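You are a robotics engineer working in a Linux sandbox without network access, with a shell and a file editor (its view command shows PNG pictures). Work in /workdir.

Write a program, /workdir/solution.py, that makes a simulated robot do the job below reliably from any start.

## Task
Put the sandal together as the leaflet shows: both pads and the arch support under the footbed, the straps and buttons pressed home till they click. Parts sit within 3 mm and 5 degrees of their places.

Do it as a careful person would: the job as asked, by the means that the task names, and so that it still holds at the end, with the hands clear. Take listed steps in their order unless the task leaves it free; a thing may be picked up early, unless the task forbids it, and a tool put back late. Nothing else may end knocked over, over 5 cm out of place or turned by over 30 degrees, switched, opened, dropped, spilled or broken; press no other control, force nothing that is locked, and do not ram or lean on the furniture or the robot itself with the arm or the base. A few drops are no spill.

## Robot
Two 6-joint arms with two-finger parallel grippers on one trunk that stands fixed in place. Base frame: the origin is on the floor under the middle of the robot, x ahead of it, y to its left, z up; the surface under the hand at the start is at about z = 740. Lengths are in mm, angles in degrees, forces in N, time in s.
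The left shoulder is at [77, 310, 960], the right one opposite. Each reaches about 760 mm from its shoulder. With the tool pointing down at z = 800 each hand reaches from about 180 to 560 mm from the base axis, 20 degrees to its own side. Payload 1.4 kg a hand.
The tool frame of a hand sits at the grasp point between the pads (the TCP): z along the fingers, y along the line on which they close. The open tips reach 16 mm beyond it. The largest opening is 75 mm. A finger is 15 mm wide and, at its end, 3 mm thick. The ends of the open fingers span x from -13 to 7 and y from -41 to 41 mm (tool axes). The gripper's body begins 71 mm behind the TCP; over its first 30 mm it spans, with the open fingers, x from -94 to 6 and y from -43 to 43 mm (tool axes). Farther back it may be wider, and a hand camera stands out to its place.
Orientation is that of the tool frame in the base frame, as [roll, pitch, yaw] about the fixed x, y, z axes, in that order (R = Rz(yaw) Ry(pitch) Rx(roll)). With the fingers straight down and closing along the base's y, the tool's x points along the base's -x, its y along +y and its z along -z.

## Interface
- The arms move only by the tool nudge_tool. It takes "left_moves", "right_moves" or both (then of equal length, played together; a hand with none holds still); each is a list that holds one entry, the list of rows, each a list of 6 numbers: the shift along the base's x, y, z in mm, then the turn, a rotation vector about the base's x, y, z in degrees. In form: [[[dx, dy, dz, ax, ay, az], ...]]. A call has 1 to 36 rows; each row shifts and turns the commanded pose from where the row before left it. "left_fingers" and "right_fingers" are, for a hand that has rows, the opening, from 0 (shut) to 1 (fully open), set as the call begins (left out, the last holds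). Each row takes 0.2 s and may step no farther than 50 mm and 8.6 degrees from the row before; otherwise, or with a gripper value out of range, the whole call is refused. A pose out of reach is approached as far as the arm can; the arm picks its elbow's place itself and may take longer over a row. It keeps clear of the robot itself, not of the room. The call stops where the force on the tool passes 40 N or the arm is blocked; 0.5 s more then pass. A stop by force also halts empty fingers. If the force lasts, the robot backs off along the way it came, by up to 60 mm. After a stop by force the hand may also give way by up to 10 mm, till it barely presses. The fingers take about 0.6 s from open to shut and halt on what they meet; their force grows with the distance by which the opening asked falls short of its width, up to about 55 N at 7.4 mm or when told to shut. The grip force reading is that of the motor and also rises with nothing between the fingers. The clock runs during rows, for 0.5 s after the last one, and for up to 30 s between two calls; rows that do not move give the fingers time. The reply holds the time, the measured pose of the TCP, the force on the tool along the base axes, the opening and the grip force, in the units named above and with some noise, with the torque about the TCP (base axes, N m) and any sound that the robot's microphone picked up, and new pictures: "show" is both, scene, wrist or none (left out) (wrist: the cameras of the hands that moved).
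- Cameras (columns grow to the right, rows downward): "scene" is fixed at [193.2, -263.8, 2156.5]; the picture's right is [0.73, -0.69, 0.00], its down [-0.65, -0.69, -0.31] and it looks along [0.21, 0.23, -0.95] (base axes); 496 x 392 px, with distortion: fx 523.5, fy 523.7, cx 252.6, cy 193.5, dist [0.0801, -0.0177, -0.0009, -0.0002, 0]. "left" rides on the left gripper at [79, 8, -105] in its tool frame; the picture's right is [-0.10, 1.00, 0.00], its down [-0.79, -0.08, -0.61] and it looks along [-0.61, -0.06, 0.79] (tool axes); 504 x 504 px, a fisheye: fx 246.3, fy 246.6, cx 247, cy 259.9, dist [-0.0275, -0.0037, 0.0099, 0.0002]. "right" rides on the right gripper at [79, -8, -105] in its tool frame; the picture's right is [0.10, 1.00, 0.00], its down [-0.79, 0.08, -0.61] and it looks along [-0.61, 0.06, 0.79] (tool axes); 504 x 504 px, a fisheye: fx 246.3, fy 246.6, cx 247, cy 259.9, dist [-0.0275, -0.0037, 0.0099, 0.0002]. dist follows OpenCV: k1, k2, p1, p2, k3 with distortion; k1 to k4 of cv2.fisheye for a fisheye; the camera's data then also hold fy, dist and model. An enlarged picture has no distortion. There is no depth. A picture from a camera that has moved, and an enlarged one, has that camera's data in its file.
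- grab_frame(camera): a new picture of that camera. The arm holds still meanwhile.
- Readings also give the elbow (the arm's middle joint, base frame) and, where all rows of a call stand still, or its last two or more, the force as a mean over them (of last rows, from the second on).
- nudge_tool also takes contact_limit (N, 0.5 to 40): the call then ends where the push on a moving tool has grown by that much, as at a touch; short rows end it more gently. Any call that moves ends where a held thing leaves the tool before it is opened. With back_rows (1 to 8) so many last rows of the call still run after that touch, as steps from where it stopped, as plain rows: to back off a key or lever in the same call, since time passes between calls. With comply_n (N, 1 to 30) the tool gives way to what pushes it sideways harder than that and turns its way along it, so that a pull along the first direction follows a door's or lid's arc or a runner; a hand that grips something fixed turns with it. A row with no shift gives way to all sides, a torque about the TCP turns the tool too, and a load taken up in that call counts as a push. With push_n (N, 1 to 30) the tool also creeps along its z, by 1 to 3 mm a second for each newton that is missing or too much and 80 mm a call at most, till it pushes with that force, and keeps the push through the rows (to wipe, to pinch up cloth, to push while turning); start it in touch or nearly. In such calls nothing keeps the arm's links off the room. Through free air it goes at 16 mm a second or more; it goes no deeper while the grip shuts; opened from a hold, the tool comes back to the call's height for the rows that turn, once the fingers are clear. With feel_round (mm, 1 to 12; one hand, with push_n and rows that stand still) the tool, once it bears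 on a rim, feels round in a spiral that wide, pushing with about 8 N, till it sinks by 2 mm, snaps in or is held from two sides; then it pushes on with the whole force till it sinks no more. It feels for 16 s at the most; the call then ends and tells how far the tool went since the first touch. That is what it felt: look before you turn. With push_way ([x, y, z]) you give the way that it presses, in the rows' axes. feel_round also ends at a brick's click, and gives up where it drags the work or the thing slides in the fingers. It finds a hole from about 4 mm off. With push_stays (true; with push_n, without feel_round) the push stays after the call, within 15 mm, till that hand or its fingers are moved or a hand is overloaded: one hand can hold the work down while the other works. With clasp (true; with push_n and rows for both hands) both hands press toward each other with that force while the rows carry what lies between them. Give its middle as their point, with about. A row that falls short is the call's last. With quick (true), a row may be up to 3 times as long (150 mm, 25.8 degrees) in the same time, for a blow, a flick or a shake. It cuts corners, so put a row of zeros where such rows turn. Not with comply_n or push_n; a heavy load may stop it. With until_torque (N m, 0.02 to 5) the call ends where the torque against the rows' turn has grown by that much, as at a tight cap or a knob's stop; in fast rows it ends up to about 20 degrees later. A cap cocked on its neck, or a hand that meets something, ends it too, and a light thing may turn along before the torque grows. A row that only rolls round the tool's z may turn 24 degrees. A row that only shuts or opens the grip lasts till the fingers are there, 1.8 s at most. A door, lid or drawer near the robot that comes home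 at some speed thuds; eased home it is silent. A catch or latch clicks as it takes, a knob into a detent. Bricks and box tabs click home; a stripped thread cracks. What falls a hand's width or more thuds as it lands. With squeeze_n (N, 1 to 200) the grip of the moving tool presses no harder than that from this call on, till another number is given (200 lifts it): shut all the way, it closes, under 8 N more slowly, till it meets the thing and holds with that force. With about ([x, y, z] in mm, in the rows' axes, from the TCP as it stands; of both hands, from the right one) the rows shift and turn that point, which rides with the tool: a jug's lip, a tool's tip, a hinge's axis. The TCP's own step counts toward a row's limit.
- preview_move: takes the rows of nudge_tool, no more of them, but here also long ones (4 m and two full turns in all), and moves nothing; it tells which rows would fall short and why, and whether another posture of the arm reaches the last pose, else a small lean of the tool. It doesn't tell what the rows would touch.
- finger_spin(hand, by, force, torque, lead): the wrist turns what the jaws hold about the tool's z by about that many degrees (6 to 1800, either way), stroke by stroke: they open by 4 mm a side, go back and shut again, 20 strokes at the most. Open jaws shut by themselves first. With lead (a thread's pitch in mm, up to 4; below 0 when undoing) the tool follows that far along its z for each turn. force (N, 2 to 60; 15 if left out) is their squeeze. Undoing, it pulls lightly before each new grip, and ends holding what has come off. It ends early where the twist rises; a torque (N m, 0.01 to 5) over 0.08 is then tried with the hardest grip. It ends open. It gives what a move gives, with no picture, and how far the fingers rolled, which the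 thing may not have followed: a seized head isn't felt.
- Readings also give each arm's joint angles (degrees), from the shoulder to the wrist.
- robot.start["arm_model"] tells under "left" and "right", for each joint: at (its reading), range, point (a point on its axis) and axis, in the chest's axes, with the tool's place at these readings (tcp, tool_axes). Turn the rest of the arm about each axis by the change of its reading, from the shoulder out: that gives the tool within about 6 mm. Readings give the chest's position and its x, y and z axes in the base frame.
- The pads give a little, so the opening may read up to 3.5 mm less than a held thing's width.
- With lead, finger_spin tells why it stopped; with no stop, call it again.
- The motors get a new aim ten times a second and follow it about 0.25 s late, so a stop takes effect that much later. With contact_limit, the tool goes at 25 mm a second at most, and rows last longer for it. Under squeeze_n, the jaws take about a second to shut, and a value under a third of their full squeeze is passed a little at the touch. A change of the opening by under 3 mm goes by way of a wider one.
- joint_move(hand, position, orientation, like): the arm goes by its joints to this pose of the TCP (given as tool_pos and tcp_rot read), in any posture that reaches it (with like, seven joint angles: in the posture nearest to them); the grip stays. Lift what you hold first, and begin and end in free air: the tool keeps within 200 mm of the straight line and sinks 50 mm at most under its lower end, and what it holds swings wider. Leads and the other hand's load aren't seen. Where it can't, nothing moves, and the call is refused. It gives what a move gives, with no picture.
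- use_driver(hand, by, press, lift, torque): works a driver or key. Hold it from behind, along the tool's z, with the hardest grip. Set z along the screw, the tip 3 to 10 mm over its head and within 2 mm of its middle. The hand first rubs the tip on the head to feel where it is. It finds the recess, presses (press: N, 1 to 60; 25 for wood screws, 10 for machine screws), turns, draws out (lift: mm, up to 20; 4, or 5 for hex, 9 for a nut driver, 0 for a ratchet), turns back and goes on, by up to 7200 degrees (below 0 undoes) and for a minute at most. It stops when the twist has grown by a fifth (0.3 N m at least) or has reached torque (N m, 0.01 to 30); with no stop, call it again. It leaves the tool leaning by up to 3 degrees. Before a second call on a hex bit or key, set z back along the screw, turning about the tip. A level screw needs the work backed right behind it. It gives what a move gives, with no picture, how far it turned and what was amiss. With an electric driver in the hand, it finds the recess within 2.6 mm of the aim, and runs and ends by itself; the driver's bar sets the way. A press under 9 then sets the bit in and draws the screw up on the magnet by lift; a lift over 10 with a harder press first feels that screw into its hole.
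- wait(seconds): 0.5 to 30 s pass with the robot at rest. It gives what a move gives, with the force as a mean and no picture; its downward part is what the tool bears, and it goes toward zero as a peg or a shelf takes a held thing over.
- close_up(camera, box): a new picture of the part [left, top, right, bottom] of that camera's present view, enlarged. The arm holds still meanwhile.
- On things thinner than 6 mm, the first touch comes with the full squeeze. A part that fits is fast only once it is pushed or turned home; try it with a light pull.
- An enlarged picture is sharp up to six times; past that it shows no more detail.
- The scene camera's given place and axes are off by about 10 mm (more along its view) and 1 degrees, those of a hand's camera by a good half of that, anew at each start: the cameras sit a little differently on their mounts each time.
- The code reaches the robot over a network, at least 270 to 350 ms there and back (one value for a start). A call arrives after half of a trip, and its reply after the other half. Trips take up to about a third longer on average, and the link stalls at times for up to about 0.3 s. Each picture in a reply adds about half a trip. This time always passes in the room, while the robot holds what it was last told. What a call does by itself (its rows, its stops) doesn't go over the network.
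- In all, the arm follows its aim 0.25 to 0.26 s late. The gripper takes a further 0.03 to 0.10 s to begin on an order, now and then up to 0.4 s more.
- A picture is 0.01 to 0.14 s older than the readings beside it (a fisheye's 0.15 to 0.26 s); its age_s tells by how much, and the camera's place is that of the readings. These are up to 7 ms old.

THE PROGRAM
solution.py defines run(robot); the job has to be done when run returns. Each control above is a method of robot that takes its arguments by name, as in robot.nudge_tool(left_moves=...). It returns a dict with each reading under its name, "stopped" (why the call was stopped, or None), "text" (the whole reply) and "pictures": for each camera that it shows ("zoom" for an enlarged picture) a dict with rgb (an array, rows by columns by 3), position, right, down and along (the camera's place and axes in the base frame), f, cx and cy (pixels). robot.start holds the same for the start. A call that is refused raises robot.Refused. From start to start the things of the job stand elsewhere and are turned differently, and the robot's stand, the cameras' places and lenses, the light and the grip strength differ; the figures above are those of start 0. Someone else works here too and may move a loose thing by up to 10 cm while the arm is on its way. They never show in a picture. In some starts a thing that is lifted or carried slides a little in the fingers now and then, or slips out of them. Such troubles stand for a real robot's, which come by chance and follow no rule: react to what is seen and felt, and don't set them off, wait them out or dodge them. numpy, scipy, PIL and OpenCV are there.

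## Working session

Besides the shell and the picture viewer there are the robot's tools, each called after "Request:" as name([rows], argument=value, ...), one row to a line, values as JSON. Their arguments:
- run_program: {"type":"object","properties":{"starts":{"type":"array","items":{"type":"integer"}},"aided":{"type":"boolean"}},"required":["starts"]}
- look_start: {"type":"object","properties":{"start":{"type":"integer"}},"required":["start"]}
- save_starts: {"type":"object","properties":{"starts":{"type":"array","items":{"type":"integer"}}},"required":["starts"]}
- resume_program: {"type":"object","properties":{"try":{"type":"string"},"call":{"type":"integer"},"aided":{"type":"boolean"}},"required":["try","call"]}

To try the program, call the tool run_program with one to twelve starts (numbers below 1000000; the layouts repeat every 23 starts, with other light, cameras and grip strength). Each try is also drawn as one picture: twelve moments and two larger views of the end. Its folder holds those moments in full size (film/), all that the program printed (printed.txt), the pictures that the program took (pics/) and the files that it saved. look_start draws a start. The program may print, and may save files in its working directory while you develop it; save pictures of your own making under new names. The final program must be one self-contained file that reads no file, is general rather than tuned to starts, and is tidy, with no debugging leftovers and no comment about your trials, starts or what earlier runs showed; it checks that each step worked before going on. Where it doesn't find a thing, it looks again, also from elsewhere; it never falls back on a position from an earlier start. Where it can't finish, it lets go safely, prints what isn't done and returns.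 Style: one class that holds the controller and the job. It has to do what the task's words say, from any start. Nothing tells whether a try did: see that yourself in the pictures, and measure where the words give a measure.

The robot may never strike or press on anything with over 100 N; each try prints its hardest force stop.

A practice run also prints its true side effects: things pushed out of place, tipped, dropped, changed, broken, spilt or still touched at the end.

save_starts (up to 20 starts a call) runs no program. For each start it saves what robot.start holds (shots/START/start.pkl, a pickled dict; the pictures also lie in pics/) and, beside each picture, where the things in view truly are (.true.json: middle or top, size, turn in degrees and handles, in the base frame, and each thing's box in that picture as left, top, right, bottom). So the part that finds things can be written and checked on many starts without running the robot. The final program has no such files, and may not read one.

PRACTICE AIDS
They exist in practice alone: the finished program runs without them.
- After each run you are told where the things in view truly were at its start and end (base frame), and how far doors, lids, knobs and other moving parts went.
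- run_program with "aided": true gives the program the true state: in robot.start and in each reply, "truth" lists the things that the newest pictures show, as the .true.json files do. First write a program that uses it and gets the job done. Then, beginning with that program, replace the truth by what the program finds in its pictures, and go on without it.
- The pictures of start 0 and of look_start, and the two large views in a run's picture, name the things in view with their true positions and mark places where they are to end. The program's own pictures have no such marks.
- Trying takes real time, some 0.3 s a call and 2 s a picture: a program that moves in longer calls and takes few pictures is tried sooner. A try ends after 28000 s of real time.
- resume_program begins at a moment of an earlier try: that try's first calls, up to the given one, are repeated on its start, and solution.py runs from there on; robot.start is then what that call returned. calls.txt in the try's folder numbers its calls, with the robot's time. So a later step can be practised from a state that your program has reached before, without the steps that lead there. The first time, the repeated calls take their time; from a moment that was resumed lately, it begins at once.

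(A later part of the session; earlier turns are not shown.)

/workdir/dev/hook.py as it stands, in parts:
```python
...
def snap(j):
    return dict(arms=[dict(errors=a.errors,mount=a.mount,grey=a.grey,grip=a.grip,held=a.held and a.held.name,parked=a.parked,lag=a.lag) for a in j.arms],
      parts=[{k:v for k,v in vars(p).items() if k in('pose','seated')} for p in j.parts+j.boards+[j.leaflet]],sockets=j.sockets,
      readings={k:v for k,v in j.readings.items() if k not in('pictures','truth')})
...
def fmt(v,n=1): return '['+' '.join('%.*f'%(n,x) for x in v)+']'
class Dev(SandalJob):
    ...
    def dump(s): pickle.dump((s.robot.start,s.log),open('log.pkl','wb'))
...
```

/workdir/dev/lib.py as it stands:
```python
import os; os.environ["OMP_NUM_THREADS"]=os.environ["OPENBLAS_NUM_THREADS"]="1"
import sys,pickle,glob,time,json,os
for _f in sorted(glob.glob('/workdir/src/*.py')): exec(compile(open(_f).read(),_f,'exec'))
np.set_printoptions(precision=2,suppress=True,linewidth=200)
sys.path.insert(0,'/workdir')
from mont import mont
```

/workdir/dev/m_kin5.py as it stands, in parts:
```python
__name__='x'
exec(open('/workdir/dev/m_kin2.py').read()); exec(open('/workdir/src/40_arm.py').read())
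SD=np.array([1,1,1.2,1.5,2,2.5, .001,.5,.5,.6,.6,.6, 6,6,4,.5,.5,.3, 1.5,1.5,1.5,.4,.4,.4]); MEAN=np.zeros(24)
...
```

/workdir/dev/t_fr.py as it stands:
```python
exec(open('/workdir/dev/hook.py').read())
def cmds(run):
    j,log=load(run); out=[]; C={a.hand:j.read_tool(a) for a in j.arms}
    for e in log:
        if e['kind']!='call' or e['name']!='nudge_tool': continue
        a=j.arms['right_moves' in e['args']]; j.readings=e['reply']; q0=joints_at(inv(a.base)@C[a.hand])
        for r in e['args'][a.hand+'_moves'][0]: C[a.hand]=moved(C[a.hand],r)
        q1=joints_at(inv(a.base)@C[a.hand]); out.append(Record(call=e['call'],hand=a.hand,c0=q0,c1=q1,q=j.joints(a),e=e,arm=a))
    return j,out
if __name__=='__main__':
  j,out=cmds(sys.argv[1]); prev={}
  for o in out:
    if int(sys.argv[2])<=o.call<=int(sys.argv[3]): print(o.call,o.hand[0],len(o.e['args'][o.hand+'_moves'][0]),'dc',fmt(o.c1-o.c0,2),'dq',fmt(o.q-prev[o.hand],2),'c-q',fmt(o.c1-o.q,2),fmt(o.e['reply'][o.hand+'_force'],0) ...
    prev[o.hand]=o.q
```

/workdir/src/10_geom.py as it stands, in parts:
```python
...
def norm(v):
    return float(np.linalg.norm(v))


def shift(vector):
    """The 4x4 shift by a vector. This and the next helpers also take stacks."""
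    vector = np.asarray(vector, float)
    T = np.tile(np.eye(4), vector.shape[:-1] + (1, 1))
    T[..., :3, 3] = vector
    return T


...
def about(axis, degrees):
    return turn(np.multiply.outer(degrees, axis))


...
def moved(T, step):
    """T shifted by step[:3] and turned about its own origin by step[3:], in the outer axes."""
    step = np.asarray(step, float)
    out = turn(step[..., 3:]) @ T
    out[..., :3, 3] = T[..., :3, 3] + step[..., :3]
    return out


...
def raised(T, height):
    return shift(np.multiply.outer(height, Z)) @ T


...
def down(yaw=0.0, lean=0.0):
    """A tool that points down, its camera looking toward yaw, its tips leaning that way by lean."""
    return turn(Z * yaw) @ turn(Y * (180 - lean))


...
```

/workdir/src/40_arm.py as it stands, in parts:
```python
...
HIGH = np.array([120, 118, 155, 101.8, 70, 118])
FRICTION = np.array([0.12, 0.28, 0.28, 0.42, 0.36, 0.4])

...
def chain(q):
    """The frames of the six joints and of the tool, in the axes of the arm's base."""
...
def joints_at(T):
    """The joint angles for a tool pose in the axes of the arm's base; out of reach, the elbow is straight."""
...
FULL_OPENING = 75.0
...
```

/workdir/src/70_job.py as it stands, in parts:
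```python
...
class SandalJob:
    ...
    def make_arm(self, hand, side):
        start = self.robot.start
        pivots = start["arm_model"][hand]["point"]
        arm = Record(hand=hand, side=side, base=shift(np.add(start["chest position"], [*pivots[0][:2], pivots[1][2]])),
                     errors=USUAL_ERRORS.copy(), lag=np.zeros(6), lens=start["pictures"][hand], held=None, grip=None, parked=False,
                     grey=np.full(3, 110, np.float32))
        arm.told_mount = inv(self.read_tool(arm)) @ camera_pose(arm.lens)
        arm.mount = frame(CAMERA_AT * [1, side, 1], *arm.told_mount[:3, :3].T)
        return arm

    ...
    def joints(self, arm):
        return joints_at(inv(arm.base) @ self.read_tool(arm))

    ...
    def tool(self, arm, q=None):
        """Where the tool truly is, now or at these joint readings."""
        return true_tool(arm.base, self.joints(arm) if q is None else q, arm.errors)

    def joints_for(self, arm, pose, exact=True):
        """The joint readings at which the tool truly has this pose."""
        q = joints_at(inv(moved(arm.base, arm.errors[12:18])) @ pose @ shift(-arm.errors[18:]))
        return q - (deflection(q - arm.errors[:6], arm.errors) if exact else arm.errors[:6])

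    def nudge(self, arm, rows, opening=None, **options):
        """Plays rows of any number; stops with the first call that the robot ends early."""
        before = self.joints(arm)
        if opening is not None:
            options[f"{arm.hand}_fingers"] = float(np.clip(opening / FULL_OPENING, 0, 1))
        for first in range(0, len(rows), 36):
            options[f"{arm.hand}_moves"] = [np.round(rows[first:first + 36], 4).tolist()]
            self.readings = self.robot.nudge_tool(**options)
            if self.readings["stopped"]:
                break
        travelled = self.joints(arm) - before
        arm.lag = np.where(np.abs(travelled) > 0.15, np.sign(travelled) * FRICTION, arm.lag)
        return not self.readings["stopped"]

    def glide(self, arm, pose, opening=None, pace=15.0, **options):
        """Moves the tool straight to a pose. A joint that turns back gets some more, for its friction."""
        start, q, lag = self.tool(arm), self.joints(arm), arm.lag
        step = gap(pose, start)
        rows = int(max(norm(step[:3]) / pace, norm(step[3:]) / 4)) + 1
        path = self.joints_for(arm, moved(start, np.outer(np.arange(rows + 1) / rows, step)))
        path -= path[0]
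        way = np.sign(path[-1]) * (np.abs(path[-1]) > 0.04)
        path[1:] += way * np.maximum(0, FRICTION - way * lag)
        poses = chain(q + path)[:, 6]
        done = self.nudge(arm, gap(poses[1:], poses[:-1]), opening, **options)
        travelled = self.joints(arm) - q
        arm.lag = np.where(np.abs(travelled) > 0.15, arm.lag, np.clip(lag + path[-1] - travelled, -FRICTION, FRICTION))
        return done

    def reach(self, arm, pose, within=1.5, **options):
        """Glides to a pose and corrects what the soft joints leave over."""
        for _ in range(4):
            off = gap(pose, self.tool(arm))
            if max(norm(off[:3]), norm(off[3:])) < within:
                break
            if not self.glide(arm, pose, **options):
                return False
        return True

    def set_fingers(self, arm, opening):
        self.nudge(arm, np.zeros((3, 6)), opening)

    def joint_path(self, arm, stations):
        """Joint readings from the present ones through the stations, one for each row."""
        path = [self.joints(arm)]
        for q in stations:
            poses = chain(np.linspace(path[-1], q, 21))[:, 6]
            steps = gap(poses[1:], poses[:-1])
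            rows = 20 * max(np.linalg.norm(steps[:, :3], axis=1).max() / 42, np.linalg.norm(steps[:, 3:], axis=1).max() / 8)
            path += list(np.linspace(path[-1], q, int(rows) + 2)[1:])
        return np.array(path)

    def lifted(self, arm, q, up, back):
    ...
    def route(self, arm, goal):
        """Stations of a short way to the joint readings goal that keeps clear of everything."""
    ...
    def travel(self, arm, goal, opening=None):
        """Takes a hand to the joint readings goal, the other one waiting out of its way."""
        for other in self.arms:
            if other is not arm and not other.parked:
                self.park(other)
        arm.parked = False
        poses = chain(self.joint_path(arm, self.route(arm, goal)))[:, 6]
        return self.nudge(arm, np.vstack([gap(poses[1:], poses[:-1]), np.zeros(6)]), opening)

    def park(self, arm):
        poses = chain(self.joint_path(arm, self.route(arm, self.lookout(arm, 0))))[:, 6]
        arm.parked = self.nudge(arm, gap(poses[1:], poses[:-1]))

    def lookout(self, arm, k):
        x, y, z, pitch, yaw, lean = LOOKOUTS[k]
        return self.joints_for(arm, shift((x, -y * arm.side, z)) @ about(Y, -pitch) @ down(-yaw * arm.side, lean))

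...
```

```bash
cd /workdir; python - <<'E'
exec(open('/workdir/dev/t_fr.py').read().split("if __name__")[0])
j,out=cmds('016_start141'); p=out[0]; f=lambda v:' '.join('%5.2f'%x if abs(x)>.015 else '    .' for x in v)
print(p.q.round())
for o in out[1:]:
    d=o.c1-o.c0; k=np.abs(d).argmax()
    print('%2d n%d j%d %5.2f'%(o.call,len(o.e['args']['right_moves'][0]),k,d[k]),'| dq',f(o.q-p.q),'| c-q',f(o.c1-o.q),fmt(o.e['reply']['right_force'],0)); p=o
E
```

```text
[21. 50. 46. 69. -1. -3.]
 2 n3 j2  3.01 | dq -0.02  0.20  2.20  0.02 -0.18 -0.05 | c-q -0.12  0.25  0.17 -0.14 -0.30 -0.49 [-1 -0 2]
 3 n5 j0  0.00 | dq     . -0.02  0.11 -0.09     .     . | c-q -0.11  0.28  0.05 -0.05 -0.30 -0.48 [-2 -0 3]
 4 n1 j2 -0.35 | dq -0.04  0.35 -0.78  0.03 -0.03 -0.04 | c-q -0.07 -0.07  0.48 -0.08 -0.27 -0.44 [-12 -4 -1]
 5 n1 j2 -0.35 | dq -0.05 -0.13  0.04 -0.10 -0.10  0.05 | c-q -0.02  0.07  0.09  0.02 -0.17 -0.50 [-2 -0 1]
 6 n1 j2 -0.35 | dq  0.08  0.11 -0.56  0.14  0.08     . | c-q -0.10 -0.04  0.29 -0.12 -0.25 -0.48 [-6 -2 0]
 7 n1 j2 -0.35 | dq -0.03  0.04 -0.51  0.07 -0.03 -0.02 | c-q -0.07 -0.08  0.45 -0.19 -0.22 -0.46 [-7 -3 -1]
 8 n1 j2 -0.35 | dq -0.03 -0.12  0.24 -0.12     . -0.03 | c-q -0.04  0.04 -0.15 -0.07 -0.22 -0.43 [0 1 0]
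 9 n5 j0  0.00 | dq     .     .  0.10     .     .     . | c-q -0.06  0.05 -0.25 -0.07 -0.23 -0.44 [6 2 1]
10 n1 j2  1.76 | dq -0.02  0.09  1.14  0.08 -0.03 -0.04 | c-q -0.04 -0.04  0.37 -0.15 -0.19 -0.40 [4 2 1]
11 n5 j0  0.00 | dq     . -0.02  0.12     .     .     . | c-q -0.04 -0.03  0.25 -0.15 -0.19 -0.40 [4 2 -0]
12 n1 j2 -1.76 | dq  0.09 -0.10 -1.21 -0.10  0.02     . | c-q -0.12  0.08 -0.30 -0.05 -0.22 -0.41 [-7 -2 -2]
13 n6 j2  1.76 | dq -0.04  0.05  1.67 -0.02     .  0.04 | c-q -0.08  0.02 -0.22 -0.02 -0.22 -0.45 [-2 -1 -2]
14 n6 j2 -3.01 | dq -0.05  0.06 -3.34  0.08 -0.08     . | c-q -0.03 -0.03  0.11 -0.11 -0.14 -0.43 [-7 -3 -2]
15 n3 j3  3.01 | dq  0.18 -0.07  0.29  2.18  0.12 -0.05 | c-q -0.20  0.04 -0.18  0.73 -0.26 -0.38 [0 -0 -1]
16 n5 j0  0.00 | dq -0.07     .     .  0.19 -0.10 -0.07 | c-q -0.14  0.03 -0.19  0.53 -0.16 -0.31 [-0 -1 -1]
17 n1 j3 -0.35 | dq -0.06  0.06 -0.17  0.12     .  0.04 | c-q -0.08 -0.02 -0.02  0.06 -0.16 -0.35 [-1 -1 0]
18 n1 j3 -0.35 | dq -0.07 -0.04  0.32 -0.08     . -0.07 | c-q     .  0.02 -0.34 -0.21 -0.16 -0.28 [8 4 0]
19 n1 j3 -0.35 | dq -0.02  0.22 -0.99  0.07 -0.04     . | c-q     . -0.20  0.65 -0.63 -0.12 -0.27 [-11 -5 -1]
20 n1 j3 -0.35 | dq  0.03 -0.15  0.70 -0.45     .  0.02 | c-q     . -0.05 -0.05 -0.53 -0.13 -0.29 [-2 -0 -1]
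21 n1 j3 -0.35 | dq -0.07  0.03 -0.42 -0.11 -0.04 -0.06 | c-q  0.05 -0.08  0.37 -0.77 -0.09 -0.23 [4 1 1]
22 n5 j0  0.00 | dq     . -0.05  0.17 -0.22     .     . | c-q  0.05 -0.02  0.20 -0.56 -0.08 -0.23 [5 3 1]
23 n1 j3  1.76 | dq  0.05 -0.14  0.67  0.16  0.05  0.04 | c-q     .  0.11 -0.48  1.04 -0.13 -0.28 [8 4 0]
24 n5 j0  0.00 | dq     .  0.04 -0.05  0.11     .     . | c-q     .  0.08 -0.43  0.93 -0.14 -0.28 [8 3 -1]
25 n1 j3 -1.76 | dq  0.12  0.04 -0.54 -0.20  0.06  0.03 | c-q -0.12  0.04  0.11 -0.62 -0.21 -0.31 [1 0 1]
26 n6 j3  1.76 | dq -0.13  0.09 -0.15  0.86 -0.06 -0.04 | c-q     . -0.05  0.25  0.27 -0.14 -0.27 [-8 -2 -2]
27 n6 j3 -3.01 | dq  0.06 -0.08  0.21 -1.83     . -0.02 | c-q -0.06  0.04  0.05 -0.91 -0.14 -0.25 [-6 -2 -1]
28 n3 j1  3.01 | dq  0.03  2.36  0.44 -0.80  0.02     . | c-q -0.09  0.68 -0.43 -0.07 -0.16 -0.26 [-0 -1 2]
29 n5 j0  0.00 | dq     .     .  0.10 -0.08     .     . | c-q -0.09  0.70 -0.53     . -0.16 -0.27 [-1 -0 3]
30 n1 j1 -0.35 | dq -0.10  0.32 -1.00  0.27 -0.02     . | c-q     .  0.02  0.48 -0.27 -0.14 -0.27 [-11 -4 0]
31 n1 j1 -0.35 | dq  0.08 -0.19  0.52 -0.14     . -0.03 | c-q -0.07 -0.14 -0.04 -0.14 -0.14 -0.25 [-1 -0 -2]
32 n1 j1 -0.35 | dq     . -0.16 -0.07 -0.08 -0.02     . | c-q -0.07 -0.34  0.03 -0.07 -0.13 -0.25 [9 3 -1]
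33 n1 j1 -0.35 | dq -0.07 -0.16 -0.44  0.20 -0.02  0.03 | c-q     . -0.53  0.48 -0.28 -0.11 -0.29 [10 4 -1]
34 n1 j1 -0.35 | dq     . -0.11 -0.12  0.04     .     . | c-q     . -0.76  0.61 -0.32 -0.10 -0.29 [5 3 -3]
35 n5 j0  0.00 | dq -0.05 -0.32  0.35 -0.12 -0.02 -0.05 | c-q  0.05 -0.44  0.26 -0.20 -0.08 -0.24 [9 3 -2]
36 n1 j1  1.75 | dq  0.10  0.78  0.55  0.07  0.10  0.08 | c-q -0.05  0.53 -0.32 -0.24 -0.18 -0.32 [-1 0 2]
37 n5 j0  0.00 | dq     .  0.02  0.16 -0.27     .     . | c-q -0.06  0.52 -0.47  0.03 -0.18 -0.33 [-0 0 3]
38 n1 j1 -1.75 | dq  0.02 -0.70 -0.69     .     . -0.06 | c-q -0.08 -0.53  0.24  0.02 -0.18 -0.27 [0 1 -3]
39 n6 j1  1.75 | dq  0.07  0.53  0.78 -0.11 -0.04 -0.05 | c-q -0.15  0.69 -0.57  0.15 -0.14 -0.22 [-2 -0 3]
40 n6 j1 -3.01 | dq     . -1.82 -0.67  0.09  0.07  0.04 | c-q -0.16 -0.49  0.15  0.02 -0.21 -0.26 [7 3 -2]
41 n3 j0  2.98 | dq  2.73 -0.43  0.58 -0.14 -0.09  0.03 | c-q  0.10 -0.06 -0.42  0.16 -0.13 -0.30 [11 6 -1]
42 n1 j0 -0.30 | dq -0.22  0.08 -0.12  0.04     . -0.02 | c-q  0.02 -0.14 -0.30  0.12 -0.12 -0.29 [2 2 -2]
43 n1 j0 -0.30 | dq -0.22  0.07 -0.20  0.13     . -0.02 | c-q -0.06 -0.21 -0.10     . -0.12 -0.27 [2 2 -2]
44 n1 j0 -0.30 | dq -0.34 -0.03 -0.03 -0.04 -0.02 -0.03 | c-q -0.02 -0.18 -0.07  0.03 -0.10 -0.23 [-2 -1 -2]
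45 n1 j0 -0.30 | dq -0.26 -0.13  0.35  0.08  0.03  0.03 | c-q -0.06 -0.05 -0.42 -0.05 -0.13 -0.26 [11 5 -0]
46 n1 j0 -0.30 | dq -0.10  0.04 -0.19 -0.05  0.09     . | c-q -0.26 -0.09 -0.23     . -0.22 -0.27 [-2 -1 -2]
47 n3 j0 -1.49 | dq -1.65 -0.05  0.12 -0.06 -0.11 -0.05 | c-q -0.10 -0.03 -0.36  0.07 -0.10 -0.21 [2 1 -3]
48 n3 j4  3.00 | dq -0.02  0.04 -0.22  0.04  2.42  0.08 | c-q -0.08 -0.08 -0.14  0.02  0.48 -0.30 [9 4 0]
49 n1 j4 -0.30 | dq  0.07 -0.04  0.22     .  0.20 -0.04 | c-q -0.14 -0.04 -0.36  0.02 -0.02 -0.26 [3 1 -2]
50 n1 j4 -0.30 | dq -0.05  0.05 -0.18  0.03 -0.09  0.05 | c-q -0.09 -0.09 -0.18 -0.02 -0.22 -0.31 [-4 -1 -1]
51 n1 j4 -0.30 | dq  0.04 -0.09  0.13 -0.14 -0.02 -0.06 | c-q -0.13     . -0.31  0.12 -0.50 -0.25 [-3 -1 -2]
52 n1 j4 -0.30 | dq -0.06     . -0.10  0.10 -0.32 -0.06 | c-q -0.07     . -0.21  0.02 -0.49 -0.19 [9 4 0]
53 n1 j4 -0.30 | dq  0.08  0.07 -0.05 -0.02 -0.08  0.08 | c-q -0.15 -0.08 -0.17  0.04 -0.71 -0.27 [-4 -2 -1]
54 n3 j4 -1.50 | dq -0.05 -0.13  0.15 -0.04 -1.42 -0.05 | c-q -0.10  0.05 -0.32  0.08 -0.79 -0.21 [9 4 -0]
55 n3 j5  3.01 | dq     .  0.11 -0.28  0.08 -0.34  2.13 | c-q -0.10 -0.08     . -0.05 -0.44  0.67 [-3 -1 -2]
56 n1 j5 -0.30 | dq  0.02  0.02 -0.06  0.04     .  0.02 | c-q -0.12 -0.10  0.06 -0.08 -0.44  0.34 [-2 -1 -2]
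57 n1 j5 -0.30 | dq -0.02  0.08 -0.69  0.12 -0.02 -0.02 | c-q -0.10 -0.17  0.75 -0.19 -0.43  0.06 [-11 -4 -1]
58 n1 j5 -0.30 | dq     . -0.17  1.02 -0.05  0.02     . | c-q -0.11     . -0.27 -0.14 -0.45 -0.25 [10 4 0]
59 n1 j5 -0.30 | dq -0.05  0.08 -0.40  0.02 -0.02 -0.05 | c-q -0.06 -0.08  0.12 -0.15 -0.43 -0.50 [-0 0 -1]
60 n1 j5 -0.30 | dq  0.02     . -0.19     . -0.05 -0.17 | c-q -0.08 -0.08  0.30 -0.14 -0.38 -0.62 [-7 -2 -2]
61 n3 j5 -1.50 | dq  0.04 -0.05 -0.05 -0.20  0.03 -1.31 | c-q -0.12 -0.02  0.33  0.08 -0.42 -0.81 [-4 -1 1]
62 n1 j2 -1.42 | dq     .  0.46 -1.36  0.80 -0.03 -0.11 | c-q -0.10  0.13  0.27  0.10 -0.39 -0.71 [-12 -4 -1]
63 n5 j0  0.00 | dq  0.02  0.09 -0.17  0.08 -0.02 -0.07 | c-q -0.13  0.03  0.44  0.02 -0.37 -0.63 [-10 -4 -2]
64 n1 j2  1.42 | dq -0.03 -0.10  1.01 -0.02  0.06  0.06 | c-q -0.10 -0.48  0.84 -0.77 -0.43 -0.69 [7 4 1]
65 n5 j0  0.00 | dq     . -0.04  0.07 -0.03     .     . | c-q -0.09 -0.44  0.77 -0.74 -0.43 -0.68 [7 3 1]
66 n1 j2 -1.42 | dq -0.03  0.25 -1.20  0.05 -0.05     . | c-q -0.06 -0.08  0.55  0.02 -0.38 -0.67 [-11 -5 -1]
67 n5 j0  0.00 | dq     . -0.04  0.11 -0.07     .     . | c-q -0.06 -0.04  0.44  0.09 -0.37 -0.66 [-10 -4 -2]
68 n1 j2  1.42 | dq     . -0.12  1.02     .  0.05     . | c-q -0.07 -0.53  0.84 -0.72 -0.42 -0.66 [7 3 0]
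69 n5 j0  0.00 | dq     . -0.03  0.05 -0.02     .     . | c-q -0.07 -0.50  0.79 -0.70 -0.42 -0.66 [7 2 0]
```

```bash
cd /workdir; python - <<'E'
exec(open('/workdir/dev/t_fr.py').read().split("if __name__")[0])
j,out=cmds('016_start141'); p=out[0]; f=lambda v:' '.join('%4.1f'%x if abs(x)>.05 else '   .' for x in v)
L=[]
for o in out[1:]:
    R=about(Z,o.q[0])[:3,:3]; loc=lambda g:np.r_[g[:3]@R,g[3:]@R]
    W=lambda q:chain(q)[4]
    L.append('%2d dc %s |e %s |w %s |F %3.0f'%(o.call,f(loc(gap(chain(o.c1)[6],chain(o.c0)[6]))[:3]),f(loc(gap(chain(o.c1)[6],chain(o.q)[6]))[[0,1,2,4]]),f(loc(gap(chain(o.c1)[3],chain(o.q)[3]))[[0,2]]),(np.array(o.e['reply']['right_force'])@R)[0])); p=o
for a,b in zip(L[:34],L[34:]): print(a,'  ',b)
E
```

```text
 2 dc -14.5    . -13.7 |e -0.7 -0.5 -2.8  0.3 |w  0.5 -2.7 |F  -1    36 dc -3.6    . -14.3 |e  1.4 -0.2 -2.9    . |w  1.3 -2.9 |F  -1
 3 dc    .    .    . |e -0.6 -0.5 -2.5  0.3 |w  0.6 -2.4 |F  -2    37 dc    .    .    . |e  1.1 -0.2 -2.1  0.1 |w  1.4 -2.1 |F  -0
 4 dc  1.7    .  1.6 |e -1.8 -0.2 -1.6  0.3 |w -0.5 -1.6 |F -12    38 dc  3.6    . 14.3 |e -0.2 -0.4  3.3 -0.3 |w -1.3  3.2 |F   1
 5 dc  1.7    .  1.6 |e -0.6 -0.1 -0.9  0.2 |w  0.1 -0.9 |F  -2    39 dc -3.6    . -14.3 |e  0.7 -1.0 -3.1  0.3 |w  1.8 -3.1 |F  -2
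 6 dc  1.7    .  1.6 |e -0.8 -0.5 -1.0  0.1 |w -0.3 -0.9 |F  -6    40 dc  6.0    . 24.6 |e  0.1 -0.9  3.3 -0.3 |w -1.3  3.2 |F   8
 7 dc  1.7    .  1.6 |e -1.2 -0.3 -1.4  0.2 |w -0.4 -1.3 |F  -7    41 dc  0.6 25.8    . |e  1.4  1.0  2.4 -0.3 |w    .  2.3 |F  13
 8 dc  1.7    .  1.6 |e  0.9 -0.1  0.3 -0.2 |w  0.2  0.3 |F   1    42 dc    . -2.6    . |e  1.2  0.3  2.5 -0.3 |w -0.2  2.4 |F   2
 9 dc    .    .    . |e  1.4 -0.2  0.7 -0.3 |w  0.3  0.7 |F   7    43 dc    . -2.6    . |e  0.9 -0.4  2.2 -0.3 |w -0.5  2.1 |F   2
10 dc -8.6    . -7.9 |e -1.1 -0.1 -1.3  0.2 |w -0.3 -1.3 |F   5    44 dc    . -2.6    . |e  0.5 -0.1  1.8 -0.2 |w -0.4  1.8 |F  -2
11 dc    .    .    . |e -0.5 -0.1 -0.9  0.1 |w -0.2 -0.9 |F   4    45 dc    . -2.6    . |e  2.3 -0.4  2.4 -0.5 |w  0.1  2.3 |F  12
12 dc  8.6    .  7.9 |e  1.5 -0.7  0.7 -0.3 |w  0.4  0.7 |F  -7    46 dc    . -2.6    . |e  1.3 -1.8  1.8 -0.3 |w -0.1  1.7 |F  -2
13 dc -8.6    . -7.9 |e  1.2 -0.4  0.8 -0.2 |w  0.2  0.8 |F  -2    47 dc  0.2 -12.9    . |e  1.5 -0.7  1.9 -0.3 |w  0.1  1.8 |F   2
14 dc 14.5    . 13.7 |e    . -0.1 -0.3    . |w -0.1 -0.3 |F  -8    48 dc    . -8.7  0.2 |e  0.7 -2.3  1.4 -0.2 |w -0.1  1.2 |F  10
15 dc -12.8    . -0.6 |e -2.3 -1.3  0.4  0.6 |w  0.2  0.5 |F  -0    49 dc    .  0.9    . |e  1.7 -1.4  2.0 -0.4 |w  0.1  1.9 |F   3
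16 dc    .    .    . |e -1.4 -1.0  0.5  0.4 |w  0.2  0.6 |F  -0    50 dc    .  0.9    . |e  1.1 -0.4  1.6 -0.3 |w -0.1  1.5 |F  -4
17 dc  1.5    .    . |e -0.1 -0.4  0.3    . |w -0.1  0.3 |F  -1    51 dc    .  0.9    . |e  1.0  0.1  1.4 -0.2 |w  0.2  1.3 |F  -3
18 dc  1.5    .    . |e  2.5  0.2  1.4 -0.5 |w  0.2  1.3 |F   9    52 dc    .  0.9    . |e  0.9  0.7  1.0 -0.2 |w  0.1  1.0 |F  10
19 dc  1.5    .  0.1 |e    .  0.2 -1.2 -0.2 |w -0.8 -1.3 |F -12    53 dc    .  0.9    . |e  0.8  0.5  1.4 -0.2 |w -0.1  1.4 |F  -4
20 dc  1.5    .  0.1 |e  2.6    .  0.7 -0.6 |w -0.1  0.6 |F  -2    54 dc    .  4.4 -0.1 |e  1.1  1.3  1.0 -0.2 |w  0.3  1.0 |F  10
21 dc  1.5    .  0.1 |e  1.7  0.5 -0.9 -0.5 |w -0.4 -1.0 |F   4    55 dc -0.1  2.3    . |e  0.3  0.9  0.7 -0.1 |w -0.2  0.6 |F  -3
22 dc    .    .    . |e  1.5  0.5 -0.6 -0.4 |w -0.2 -0.7 |F   6    56 dc    . -0.2    . |e  0.2  0.5  0.6 -0.1 |w -0.3  0.5 |F  -2
23 dc -7.5    . -0.3 |e -2.4  0.2  1.1  0.7 |w  0.5  1.2 |F   9    57 dc    . -0.2    . |e -2.4  0.5 -2.0  0.4 |w -0.8 -1.9 |F -12
24 dc    .    .    . |e -2.0  0.1  1.2  0.6 |w  0.4  1.3 |F   9    58 dc    . -0.2    . |e  1.9  0.2  1.4 -0.4 |w  0.1  1.2 |F  11
25 dc  7.5    .  0.3 |e  2.1 -0.7 -0.7 -0.5 |w  0.1 -0.8 |F   1    59 dc    . -0.2    . |e  0.2  0.4  0.2 -0.1 |w -0.2  0.1 |F  -0
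26 dc -7.5    . -0.3 |e -2.2  0.2 -0.8  0.5 |w -0.2 -0.7 |F  -8    60 dc    . -0.2    . |e -0.7    . -0.7  0.1 |w -0.3 -0.7 |F  -7
27 dc 12.8    .  0.6 |e  3.6 -0.3 -0.3 -0.8 |w  0.1 -0.5 |F  -7    61 dc    . -1.1    . |e -1.8 -0.4 -1.5  0.4 |w -0.2 -1.3 |F  -4
28 dc -6.0    . -24.6 |e  1.0 -0.5 -3.6  0.2 |w  1.7 -3.6 |F  -0    62 dc  2.1    .  1.4 |e -1.8 -0.3 -2.4  0.5 |w  0.2 -2.2 |F -13
29 dc    .    .    . |e  1.1 -0.5 -3.3  0.2 |w  1.8 -3.3 |F  -1    63 dc    .    .    . |e -2.1 -0.5 -2.4  0.5 |w -0.1 -2.2 |F -11
30 dc  0.8    .  2.8 |e -1.2  0.2 -2.3  0.2 |w -0.3 -2.2 |F -12    64 dc -2.1    . -1.4 |e  0.2 -0.1  0.2 -0.4 |w -1.5  0.1 |F   8
31 dc  0.7    .  2.9 |e  1.1 -0.4  1.4 -0.3 |w -0.3  1.3 |F  -1    65 dc    .    .    . |e  0.3 -0.1  0.2 -0.4 |w -1.4  0.1 |F   7
32 dc  0.7    .  2.9 |e  0.9 -0.4  2.6 -0.4 |w -0.7  2.6 |F  10    66 dc  2.1    .  1.4 |e -2.5    . -2.0  0.5 |w -0.4 -1.8 |F -12
33 dc  0.7    .  2.9 |e    .  0.1  2.2 -0.3 |w -1.4  2.1 |F  10    67 dc    .    .    . |e -2.3  0.1 -1.8  0.5 |w -0.3 -1.6 |F -11
34 dc  0.7    .  2.9 |e    .    .  3.6 -0.5 |w -2.1  3.5 |F   6    68 dc -2.1    . -1.4 |e  0.1  0.1  0.6 -0.4 |w -1.7  0.5 |F   8
35 dc    .    .    . |e  0.5  0.5  2.5 -0.4 |w -1.1  2.4 |F   9    69 dc    .    .    . |e  0.2  0.1  0.6 -0.4 |w -1.6  0.5 |F   7
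```

```bash
cd /workdir; cat > dev/t_fr3.py <<'E'
exec(open('/workdir/dev/t_fr.py').read().split("if __name__")[0])
j,out=cmds('016_start141'); a=j.arms[1]
o=[x for x in out[1:]]
C=np.array([a.base@chain(x.c1)[6] for x in o]); Q=np.array([x.q for x in o]); CQ=np.array([x.c1 for x in o])
obs=Q-CQ
def test(name,Cq):
    d=joints_at(inv(a.base)@Cq)-CQ
    print(name,'corr az %.2f elbow %.2f'%tuple(np.corrcoef(d[:,k],obs[:,k])[0,1] for k in (0,2)),'sd',d.std(0)[[0,2]])
print(obs.std(0))
for g in (.5,1,2,2.5):
    D=C.copy(); D[:,:3,3]=np.round(C[:,:3,3]/g)*g; test('pos%g'%g,D)
R=Rotation.from_matrix(C[:,:3,:3])
for g in (.25,.5,1):
    D=C.copy(); D[:,:3,:3]=Rotation.from_euler('xyz',np.round(R.as_euler('xyz',degrees=True)/g)*g,degrees=True).as_matrix(); test('eul%g'%g,D)
    D[:,:3,3]=np.round(C[:,:3,3]); test('eul%g+pos1'%g,D)
for g in (.002,.005,.01):
    D=C.copy(); D[:,:3,:3]=Rotation.from_quat(np.round(R.as_quat()/g)*g).as_matrix(); test('quat%g'%g,D)
for x in o[55:62]: print(x.call,x.e['args']['right_moves'],x.e['reply']['right_joint angles'],x.e['reply']['right_tool_pos'],x.e['reply']['right_tcp_rot'],x.e['reply']['right_torque'])
E
python dev/t_fr3.py
```

```text
[0.06 0.27 0.37 0.34 0.18 0.22]
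pos0.5 corr az -0.08 elbow -0.08 sd [0.02 0.07]
pos1 corr az 0.04 elbow 0.32 sd [0.03 0.16]
pos2 corr az -0.11 elbow -0.24 sd [0.06 0.34]
pos2.5 corr az -0.06 elbow -0.15 sd [0.08 0.4 ]
eul0.25 corr az 0.20 elbow -0.05 sd [0.02 0.12]
eul0.25+pos1 corr az 0.13 elbow 0.24 sd [0.04 0.19]
eul0.5 corr az 0.09 elbow -0.05 sd [0.03 0.25]
eul0.5+pos1 corr az 0.09 elbow 0.13 sd [0.04 0.31]
eul1 corr az -0.22 elbow 0.13 sd [0.13 0.39]
eul1+pos1 corr az -0.19 elbow 0.26 sd [0.14 0.39]
quat0.002 corr az 0.19 elbow -0.10 sd [0.03 0.15]
quat0.005 corr az 0.02 elbow 0.05 sd [0.06 0.28]
quat0.01 corr az 0.04 elbow -0.10 sd [0.11 0.6 ]
57 [[[0.0862, -0.2131, -0.0026, -0.0693, -0.0316, 0.2902]]] [21.4, 50.8, 0.0, 58.3, 55.5, 89.1, -1.2] [522.5, -117.2, 859.8] [179.5, 15.4, -157.4] [-0.02, -0.1, 0.0]
58 [[[0.0873, -0.2126, -0.0023, -0.0693, -0.0316, 0.2902]]] [21.4, 50.7, 0.0, 59.2, 55.4, 89.2, -1.2] [518.5, -118.7, 856.4] [179.5, 14.6, -157.4] [0.01, 0.04, -0.02]
59 [[[0.0884, -0.2122, -0.002, -0.0693, -0.0316, 0.2902]]] [21.4, 50.7, 0.0, 59.0, 55.4, 89.2, -1.2] [520.2, -118.5, 857.6] [179.5, 14.9, -157.4] [-0.01, 0.01, -0.1]
60 [[[0.0895, -0.2117, -0.0017, -0.0693, -0.0316, 0.2902]]] [21.4, 50.7, 0.0, 58.7, 55.4, 89.2, -1.4] [521.0, -118.0, 858.5] [179.5, 15.1, -157.2] [-0.01, -0.05, -0.09]
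61 [[[0.1515, -0.3519, -0.0021, -0.1155, -0.0526, 0.4836], [0.1544, -0.3506, -0.0013, -0.1155, -0.0526, 0.4836], [0.1574, -0.3493, -0.0004, -0.1155, -0.0526, 0.4836]]] [21.4, 50.8, 0.0, 58.5, 55.4, 89.2, -2.7] [522.4, -118.3, 859.2] [179.9, 15.4, -155.8] [-0.01, -0.07, -0.08]
62 [[[1.961, 0.7697, 1.3713, -0.0, 0.0, 0.0]]] [21.4, 51.2, 0.0, 57.4, 56.0, 89.2, -2.8] [524.4, -117.6, 861.5] [179.9, 15.5, -155.7] [0.0, -0.12, -0.09]
63 [[[0.0, 0.0, 0.0, 0.0, 0.0, 0.0], [0.0, 0.0, 0.0, 0.0, 0.0, 0.0], [0.0, 0.0, 0.0, 0.0, 0.0, 0.0], [0.0, 0.0, 0.0, 0.0, 0.0, 0.0], [0.0, 0.0, 0.0, 0.0, 0.0, 0.0]]] [21.4, 51.3, 0.0, 57.1, 56.1, 89.2, -2.8] [524.6, -117.3, 861.5] [179.9, 15.5, -155.6] [0.05, -0.08, -0.1]
```

```bash
cd /workdir; cat > solution.py <<'E'
exec(open('/workdir/dev/hook.py').read())
def run(robot):
    j=Dev(robot); a=j.arms[1]; j.arms[0].parked=True
    try:
        T=shift((560,-300,860))@down(0,15); q=j.joints_for(a,T); j.travel(a,q)
        R=lambda *v:j.nudge(a,np.array([list(v)+[0]*(6-len(v))],float))
        for i in range(6): R(0,0,0,0,0,.01*(-1)**i)
        for i in range(6): R(0,0,0,0,0,0)
        for i in range(3): R(-5,0,0); R(5,0,0)
        for i in range(16): R(-5,0,0); R(5.25,0,0)
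        for i in range(6): j.nudge(a,np.array([[-5,0,0,0,0,0],[5,0,0,0,0,0.]]))
    finally: j.dump()
E
```

```text
(no output)
```

Request:
run_program(starts=[141], aided=true)

```text
start 141: the program ran to its end; ended at 69 s after 57 calls; force stops 0; side effects: none; picture: runs/017_start141/film.png
truly, at the start (base frame, mm): sandal outsole middle [468.0, -36.0, 749.0], turned -175.0 degrees; heel pad middle [273.0, 120.0, 747.0], turned -140.0 degrees; ball pad middle [611.0, 107.0, 747.0], turned -146.0 degrees; arch support middle [375.0, 74.0, 756.0], turned -24.0 degrees; footbed middle [368.0, 449.0, 749.0], turned -50.0 degrees; instep strap middle [423.0, -382.0, 792.0], turned 76.0 degrees; middle strap middle [446.0, -203.0, 776.0], turned -95.0 degrees; toe strap middle [577.0, -379.0, 771.0], turned -123.0 degrees; strap button middle [315.0, -305.0, 755.0], turned 99.0 degrees; strap button middle [438.0, -455.0, 755.0], turned 124.0 degrees; footbed board middle [438.0, 208.0, 744.0], turned -90.0 degrees; strap board middle [436.0, -410.0, 750.0], turned -88.0 degrees
truly, at the end (base frame, mm): sandal outsole middle [468.0, -36.0, 749.0], turned -175.0 degrees; heel pad middle [273.0, 120.0, 747.0], turned -140.0 degrees; ball pad middle [611.0, 107.0, 747.0], turned -146.0 degrees; arch support middle [375.0, 74.0, 756.0], turned -24.0 degrees; footbed middle [368.0, 449.0, 749.0], turned -50.0 degrees; instep strap middle [423.0, -382.0, 792.0], turned 76.0 degrees; middle strap middle [446.0, -203.0, 776.0], turned -95.0 degrees; toe strap middle [577.0, -379.0, 771.0], turned -123.0 degrees; strap button middle [315.0, -305.0, 755.0], turned 99.0 degrees; strap button middle [438.0, -455.0, 755.0], turned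 124.0 degrees; strap board middle [436.0, -410.0, 750.0], turned -88.0 degrees; footbed board middle [438.0, 208.0, 744.0], turned -90.0 degrees; sandal leaflet middle [780.0, -70.0, 873.0], turned -83.0 degrees
```

```bash
cd /workdir; python - <<'E'
exec(open('/workdir/dev/t_fr.py').read().split("if __name__")[0])
j,out=cmds('017_start141'); p=out[0]; f=lambda v:' '.join('%5.2f'%x if abs(x)>.015 else '    .' for x in v)
print(p.q.round()); L=[]
for o in out[1:]:
    L.append('%2d dx %5.2f c-q %s e %s F%3.0f'%(o.call,o.e['args']['right_moves'][0][0][0],f((o.c1-o.q)[:4]),fmt(gap(chain(o.c1)[6],chain(o.q)[6])[:3]),o.e['reply']['right_force'][0]))
for a,b in zip(L[::2],L[1::2]): print('%-70s'%a,b)
E
```

```text
[-0. 53. 41. 71.  0.  0.]
 2 dx  0.00 c-q  0.03 -0.18  0.51 -0.59 e [0.5 -0.0 -0.7] F  4          3 dx  0.00 c-q     . -0.15  0.43 -0.54 e [0.6 -0.3 -0.6] F  5
 4 dx  0.00 c-q     . -0.15  0.43 -0.54 e [0.6 -0.3 -0.6] F  4          5 dx  0.00 c-q     . -0.26  0.61 -0.72 e [0.7 -0.3 -0.5] F  3
 6 dx  0.00 c-q     . -0.32  0.77 -0.82 e [0.5 -0.4 -0.7] F  3          7 dx  0.00 c-q     . -0.28  0.71 -0.79 e [0.6 -0.4 -0.7] F  3
 8 dx  0.00 c-q     . -0.29  0.69 -0.77 e [0.6 -0.4 -0.6] F  2          9 dx  0.00 c-q     . -0.29  0.69 -0.77 e [0.6 -0.4 -0.6] F  1
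10 dx  0.00 c-q     . -0.29  0.67 -0.75 e [0.6 -0.4 -0.5] F  1         11 dx  0.00 c-q     . -0.26  0.61 -0.72 e [0.7 -0.4 -0.5] F  1
12 dx  0.00 c-q -0.02 -0.26  0.61 -0.72 e [0.7 -0.5 -0.5] F  2         13 dx  0.00 c-q -0.02 -0.26  0.60 -0.70 e [0.7 -0.5 -0.4] F  1
14 dx -5.00 c-q -0.08 -0.53  0.06 -0.59 e [3.2 -0.7 4.3] F 13          15 dx  5.00 c-q     .  0.54 -0.61  0.81 e [-1.6 -0.3 -1.9] F-13
16 dx -5.00 c-q -0.15 -0.32 -0.05 -0.48 e [2.9 -1.3 3.1] F 12          17 dx  5.00 c-q -0.06  0.40 -0.41  0.65 e [-1.6 -0.8 -1.6] F-12
18 dx -5.00 c-q -0.11 -0.34 -0.09 -0.54 e [3.3 -1.0 3.4] F 12          19 dx  5.00 c-q -0.05  0.48 -0.66  0.82 e [-1.3 -0.7 -1.2] F-13
20 dx -5.00 c-q -0.10 -0.26 -0.32 -0.38 e [3.6 -0.9 3.8] F 12          21 dx  5.25 c-q -0.07  0.62 -0.96  0.98 e [-0.8 -0.9 -1.0] F-12
22 dx -5.00 c-q -0.14 -0.64  0.53 -0.66 e [1.5 -1.2 3.0] F 12          23 dx  5.25 c-q -0.12  0.41 -0.42  0.75 e [-2.0 -1.0 -1.7] F-12
24 dx -5.00 c-q -0.06 -0.48  0.19 -0.57 e [2.4 -0.5 3.3] F 13          25 dx  5.25 c-q -0.14  0.48 -0.60  0.86 e [-1.7 -1.2 -1.5] F-11
26 dx -5.00 c-q -0.08 -0.38 -0.04 -0.44 e [2.8 -0.7 3.5] F 12          27 dx  5.25 c-q -0.05  0.44 -0.52  0.82 e [-1.9 -0.4 -1.5] F-12
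28 dx -5.00 c-q -0.06 -0.28 -0.20 -0.48 e [3.5 -0.5 3.4] F 12          29 dx  5.25 c-q -0.10  0.42 -0.45  0.76 e [-1.9 -0.9 -1.7] F-12
30 dx -5.00 c-q -0.06 -0.16 -0.21 -0.49 e [3.4 -0.5 2.5] F 11          31 dx  5.25 c-q -0.07  0.61 -0.71  0.74 e [-1.0 -0.6 -2.0] F-11
32 dx -5.00 c-q -0.11 -0.36 -0.03 -0.47 e [2.8 -1.0 3.3] F 12          33 dx  5.25 c-q -0.10  0.52 -0.64  0.85 e [-1.6 -0.9 -1.7] F-13
34 dx -5.00 c-q -0.06 -0.31 -0.10 -0.45 e [3.0 -0.5 3.2] F 12          35 dx  5.25 c-q -0.12  0.63 -0.86  0.87 e [-0.9 -1.0 -1.5] F-12
36 dx -5.00 c-q -0.11 -0.29 -0.15 -0.33 e [2.6 -1.0 3.2] F 12          37 dx  5.25 c-q -0.16  0.79 -1.08  1.03 e [-0.8 -1.4 -1.9] F-13
38 dx -5.00 c-q -0.15 -0.37     . -0.50 e [2.8 -1.3 3.2] F 12          39 dx  5.25 c-q -0.14  0.65 -0.84  0.93 e [-1.3 -1.2 -1.8] F-12
40 dx -5.00 c-q -0.15 -0.37  0.13 -0.62 e [2.7 -1.3 2.7] F 13          41 dx  5.25 c-q -0.14  0.62 -0.82  0.84 e [-0.9 -1.2 -1.6] F-12
42 dx -5.00 c-q -0.14 -0.04 -0.63 -0.29 e [4.3 -1.2 3.4] F 13          43 dx  5.25 c-q -0.12  0.78 -1.10  1.06 e [-0.9 -1.0 -1.7] F-12
44 dx -5.00 c-q -0.11 -0.45  0.16 -0.57 e [2.5 -1.0 3.2] F 13          45 dx  5.25 c-q -0.10  0.73 -0.94  0.85 e [-0.6 -0.9 -2.0] F-12
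46 dx -5.00 c-q -0.10 -0.24 -0.16 -0.46 e [3.2 -0.9 2.9] F 13          47 dx  5.25 c-q -0.08  0.70 -0.90  1.04 e [-1.6 -0.7 -2.0] F-12
48 dx -5.00 c-q -0.08 -0.42  0.09 -0.53 e [2.6 -0.7 3.3] F 13          49 dx  5.25 c-q -0.08  0.65 -0.94  0.92 e [-0.8 -0.7 -1.4] F-12
50 dx -5.00 c-q -0.04 -0.23 -0.29 -0.45 e [3.7 -0.4 3.4] F 12          51 dx  5.25 c-q -0.06  0.44 -0.56  0.85 e [-1.9 -0.5 -1.4] F-12
52 dx -5.00 c-q -0.05  0.45 -0.61  0.60 e [-0.6 -0.4 -1.1] F-12        53 dx -5.00 c-q -0.08  0.72 -0.92  0.84 e [-0.7 -0.7 -2.0] F-12
54 dx -5.00 c-q -0.11  0.69 -1.01  0.76 e [0.1 -1.0 -1.3] F-12         55 dx -5.00 c-q -0.08  0.70 -0.91  0.65 e [0.1 -0.7 -1.8] F-12
56 dx -5.00 c-q -0.11  0.76 -1.28  0.76 e [1.2 -1.0 -0.6] F-10         57 dx -5.00 c-q -0.13  0.80 -1.13  0.78 e [0.4 -1.1 -1.6] F-12
```

```bash
cd /workdir; python - <<'E'
p='src/70_job.py'; s=open(p).read()
a=s.index('    def nudge(self'); b=s.index('    def joint_path(self')
s=s[:a]+'''    def nudge(self, arm, rows, opening=None, **options):
        """Plays rows of any number; stops with the first call that the robot ends early."""
        if opening is not None:
            options[f"{arm.hand}_fingers"] = float(np.clip(opening / FULL_OPENING, 0, 1))
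        for first in range(0, len(rows), 36):
            options[f"{arm.hand}_moves"] = [np.round(rows[first:first + 36], 4).tolist()]
            self.readings = self.robot.nudge_tool(**options)
            if self.readings["stopped"]:
                arm.goal, arm.samples = self.joints(arm), 0
                return False
        return True

    def drive(self, arm, path, opening=None, **options):
        """Plays joint readings, one a row. The command leads each joint by its sag and by its friction."""
        commands = [arm.goal + arm.sag + arm.lag]
        for q in path:
            arm.lag = np.where(np.abs(q - arm.goal) > 0.04, np.sign(q - arm.goal) * FRICTION, arm.lag)
            arm.goal = q
            commands.append(q + arm.sag + arm.lag)
        poses = chain(commands)[:, 6]
        rows = gap(poses[1:], poses[:-1])
        parts = np.int32(np.maximum(np.linalg.norm(rows[:, :3], axis=1) / 49, np.linalg.norm(rows[:, 3:], axis=1) / 8.5)) + 1
        return self.nudge(arm, np.repeat(rows / parts[:, None], parts, 0), opening, **options)

    def line(self, arm, start, end, pace):
        """Joint readings along a straight line, without its start."""
        step = gap(end, start)
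        rows = int(max(norm(step[:3]) / pace, norm(step[3:]) / 4)) + 1
        return self.joints_for(arm, moved(start, np.outer(np.arange(1, rows + 1) / rows, step)))

    def glide(self, arm, pose, pace=12.0, **options):
        return self.drive(arm, self.line(arm, self.tool(arm, arm.goal), pose, pace), **options)

    def close_in(self, arm, pose, way, onward=0.0, pace=10.0):
        """Comes to a pose, and goes on along way. Every joint takes a run-up, so that its friction is known.

        Without going on, it learns how far the joints sag here.
        """
        q = self.joints_for(arm, pose)
        rate = self.joints_for(arm, shift(way) @ pose) - q
        run_up = np.where(rate < 0, -RUN_UP, RUN_UP)
        path = [q - run_up, q - run_up / 2, q]
        if onward:
            return self.drive(arm, [*path, *self.line(arm, pose, shift(way * onward) @ pose, pace)])
        if self.drive(arm, path):
            arm.samples = min(arm.samples + 1, 3)
            short = (arm.goal - self.joints(arm)) / arm.samples
            arm.sag, arm.goal = arm.sag + short, arm.goal - short

    def set_fingers(self, arm, opening):
        self.nudge(arm, np.zeros((3, 6)), opening)

'''+s[b:]
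s=s.replace("path = [self.joints(arm)]\n","path = [arm.goal]\n").replace("return np.array(path)\n","return np.array(path[1:])\n")
s=s.replace('"""Joint readings from the present ones through the stations, one for each row."""','"""Joint readings from here through the stations, one for each row."""')
s=s.replace(".max() / 42, np.linalg.norm(steps[:, 3:], axis=1).max() / 8)",".max() / 40, np.linalg.norm(steps[:, 3:], axis=1).max() / 7)")
s=s.replace('''        arm.parked = False
        poses = chain(self.joint_path(arm, self.route(arm, goal)))[:, 6]
        return self.nudge(arm, np.vstack([gap(poses[1:], poses[:-1]), np.zeros(6)]), opening)
''','''        arm.parked, arm.samples = False, 0
        return self.drive(arm, [*self.joint_path(arm, self.route(arm, goal)), goal], opening)
''')
s=s.replace('''        poses = chain(self.joint_path(arm, self.route(arm, self.lookout(arm, 0))))[:, 6]
        arm.parked = self.nudge(arm, gap(poses[1:], poses[:-1]))
''','''        arm.parked = self.drive(arm, self.joint_path(arm, self.route(arm, self.lookout(arm, 0))))
''')
s=s.replace("lag=np.zeros(6), lens","lag=np.zeros(6), sag=np.zeros(6), samples=0, lens").replace("        arm.told_mount =","        arm.goal = self.joints(arm)\n        arm.told_mount =")
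open(p,'w').write(s)
p='src/40_arm.py'; s=open(p).read()
s=s.replace("FRICTION = np.array([0.12, 0.28, 0.28, 0.42, 0.36, 0.4])","FRICTION = np.array([0.1, 0.45, 0.33, 0.65, 0.5, 0.6])  # how far a joint trails its command\nRUN_UP = np.array([0.4, 1.0, 1.0, 1.2, 0.8, 0.8])")
open(p,'w').write(s)
p='dev/hook.py'; s=open(p).read()
s=s.replace("lag=a.lag)","lag=a.lag,sag=a.sag,goal=a.goal,samples=a.samples)")
open(p,'w').write(s)
E
cat > solution.py <<'E'
exec(open('/workdir/dev/hook.py').read())
def run(robot):
    j=Dev(robot); a=j.arms[1]; j.arms[0].parked=True; rng=np.random.default_rng(0)
    try:
      for T0 in (shift((500,-120,860))@down(25,15),shift((400,-60,860))@down(-50,0)):
        j.travel(a,j.joints_for(a,T0)); print('q',a.goal.round()); R=about(Z,a.goal[0])[:3,:3]
        def err(T): g=gap(j.tool(a),T); return np.r_[g[:3]@R,g[3:]]
        j.close_in(a,raised(T0,15),-Z); print('first',err(raised(T0,15)))
        for name,on,pace in (('hover',0,0),('8 in 1',8,10),('8 in 3',8,3),('16 in 2',16,10)):
            E=[]
            for i in range(7):
                T=moved(T0,np.r_[rng.normal(0,2,2),0,0,0,rng.normal(0,1)]); j.close_in(a,T,-Z,on,pace); E.append(err(raised(T,-on)))
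            print(name,np.mean(E,0),np.std(E,0))
        E=[]
        for i in range(5):
            j.close_in(a,T0,-Z); j.glide(a,raised(T0,10)); E.append(err(raised(T0,10)))
        print('lift',np.mean(E,0),np.std(E,0))
    finally: j.dump()
E
```

```text
(no output)
```

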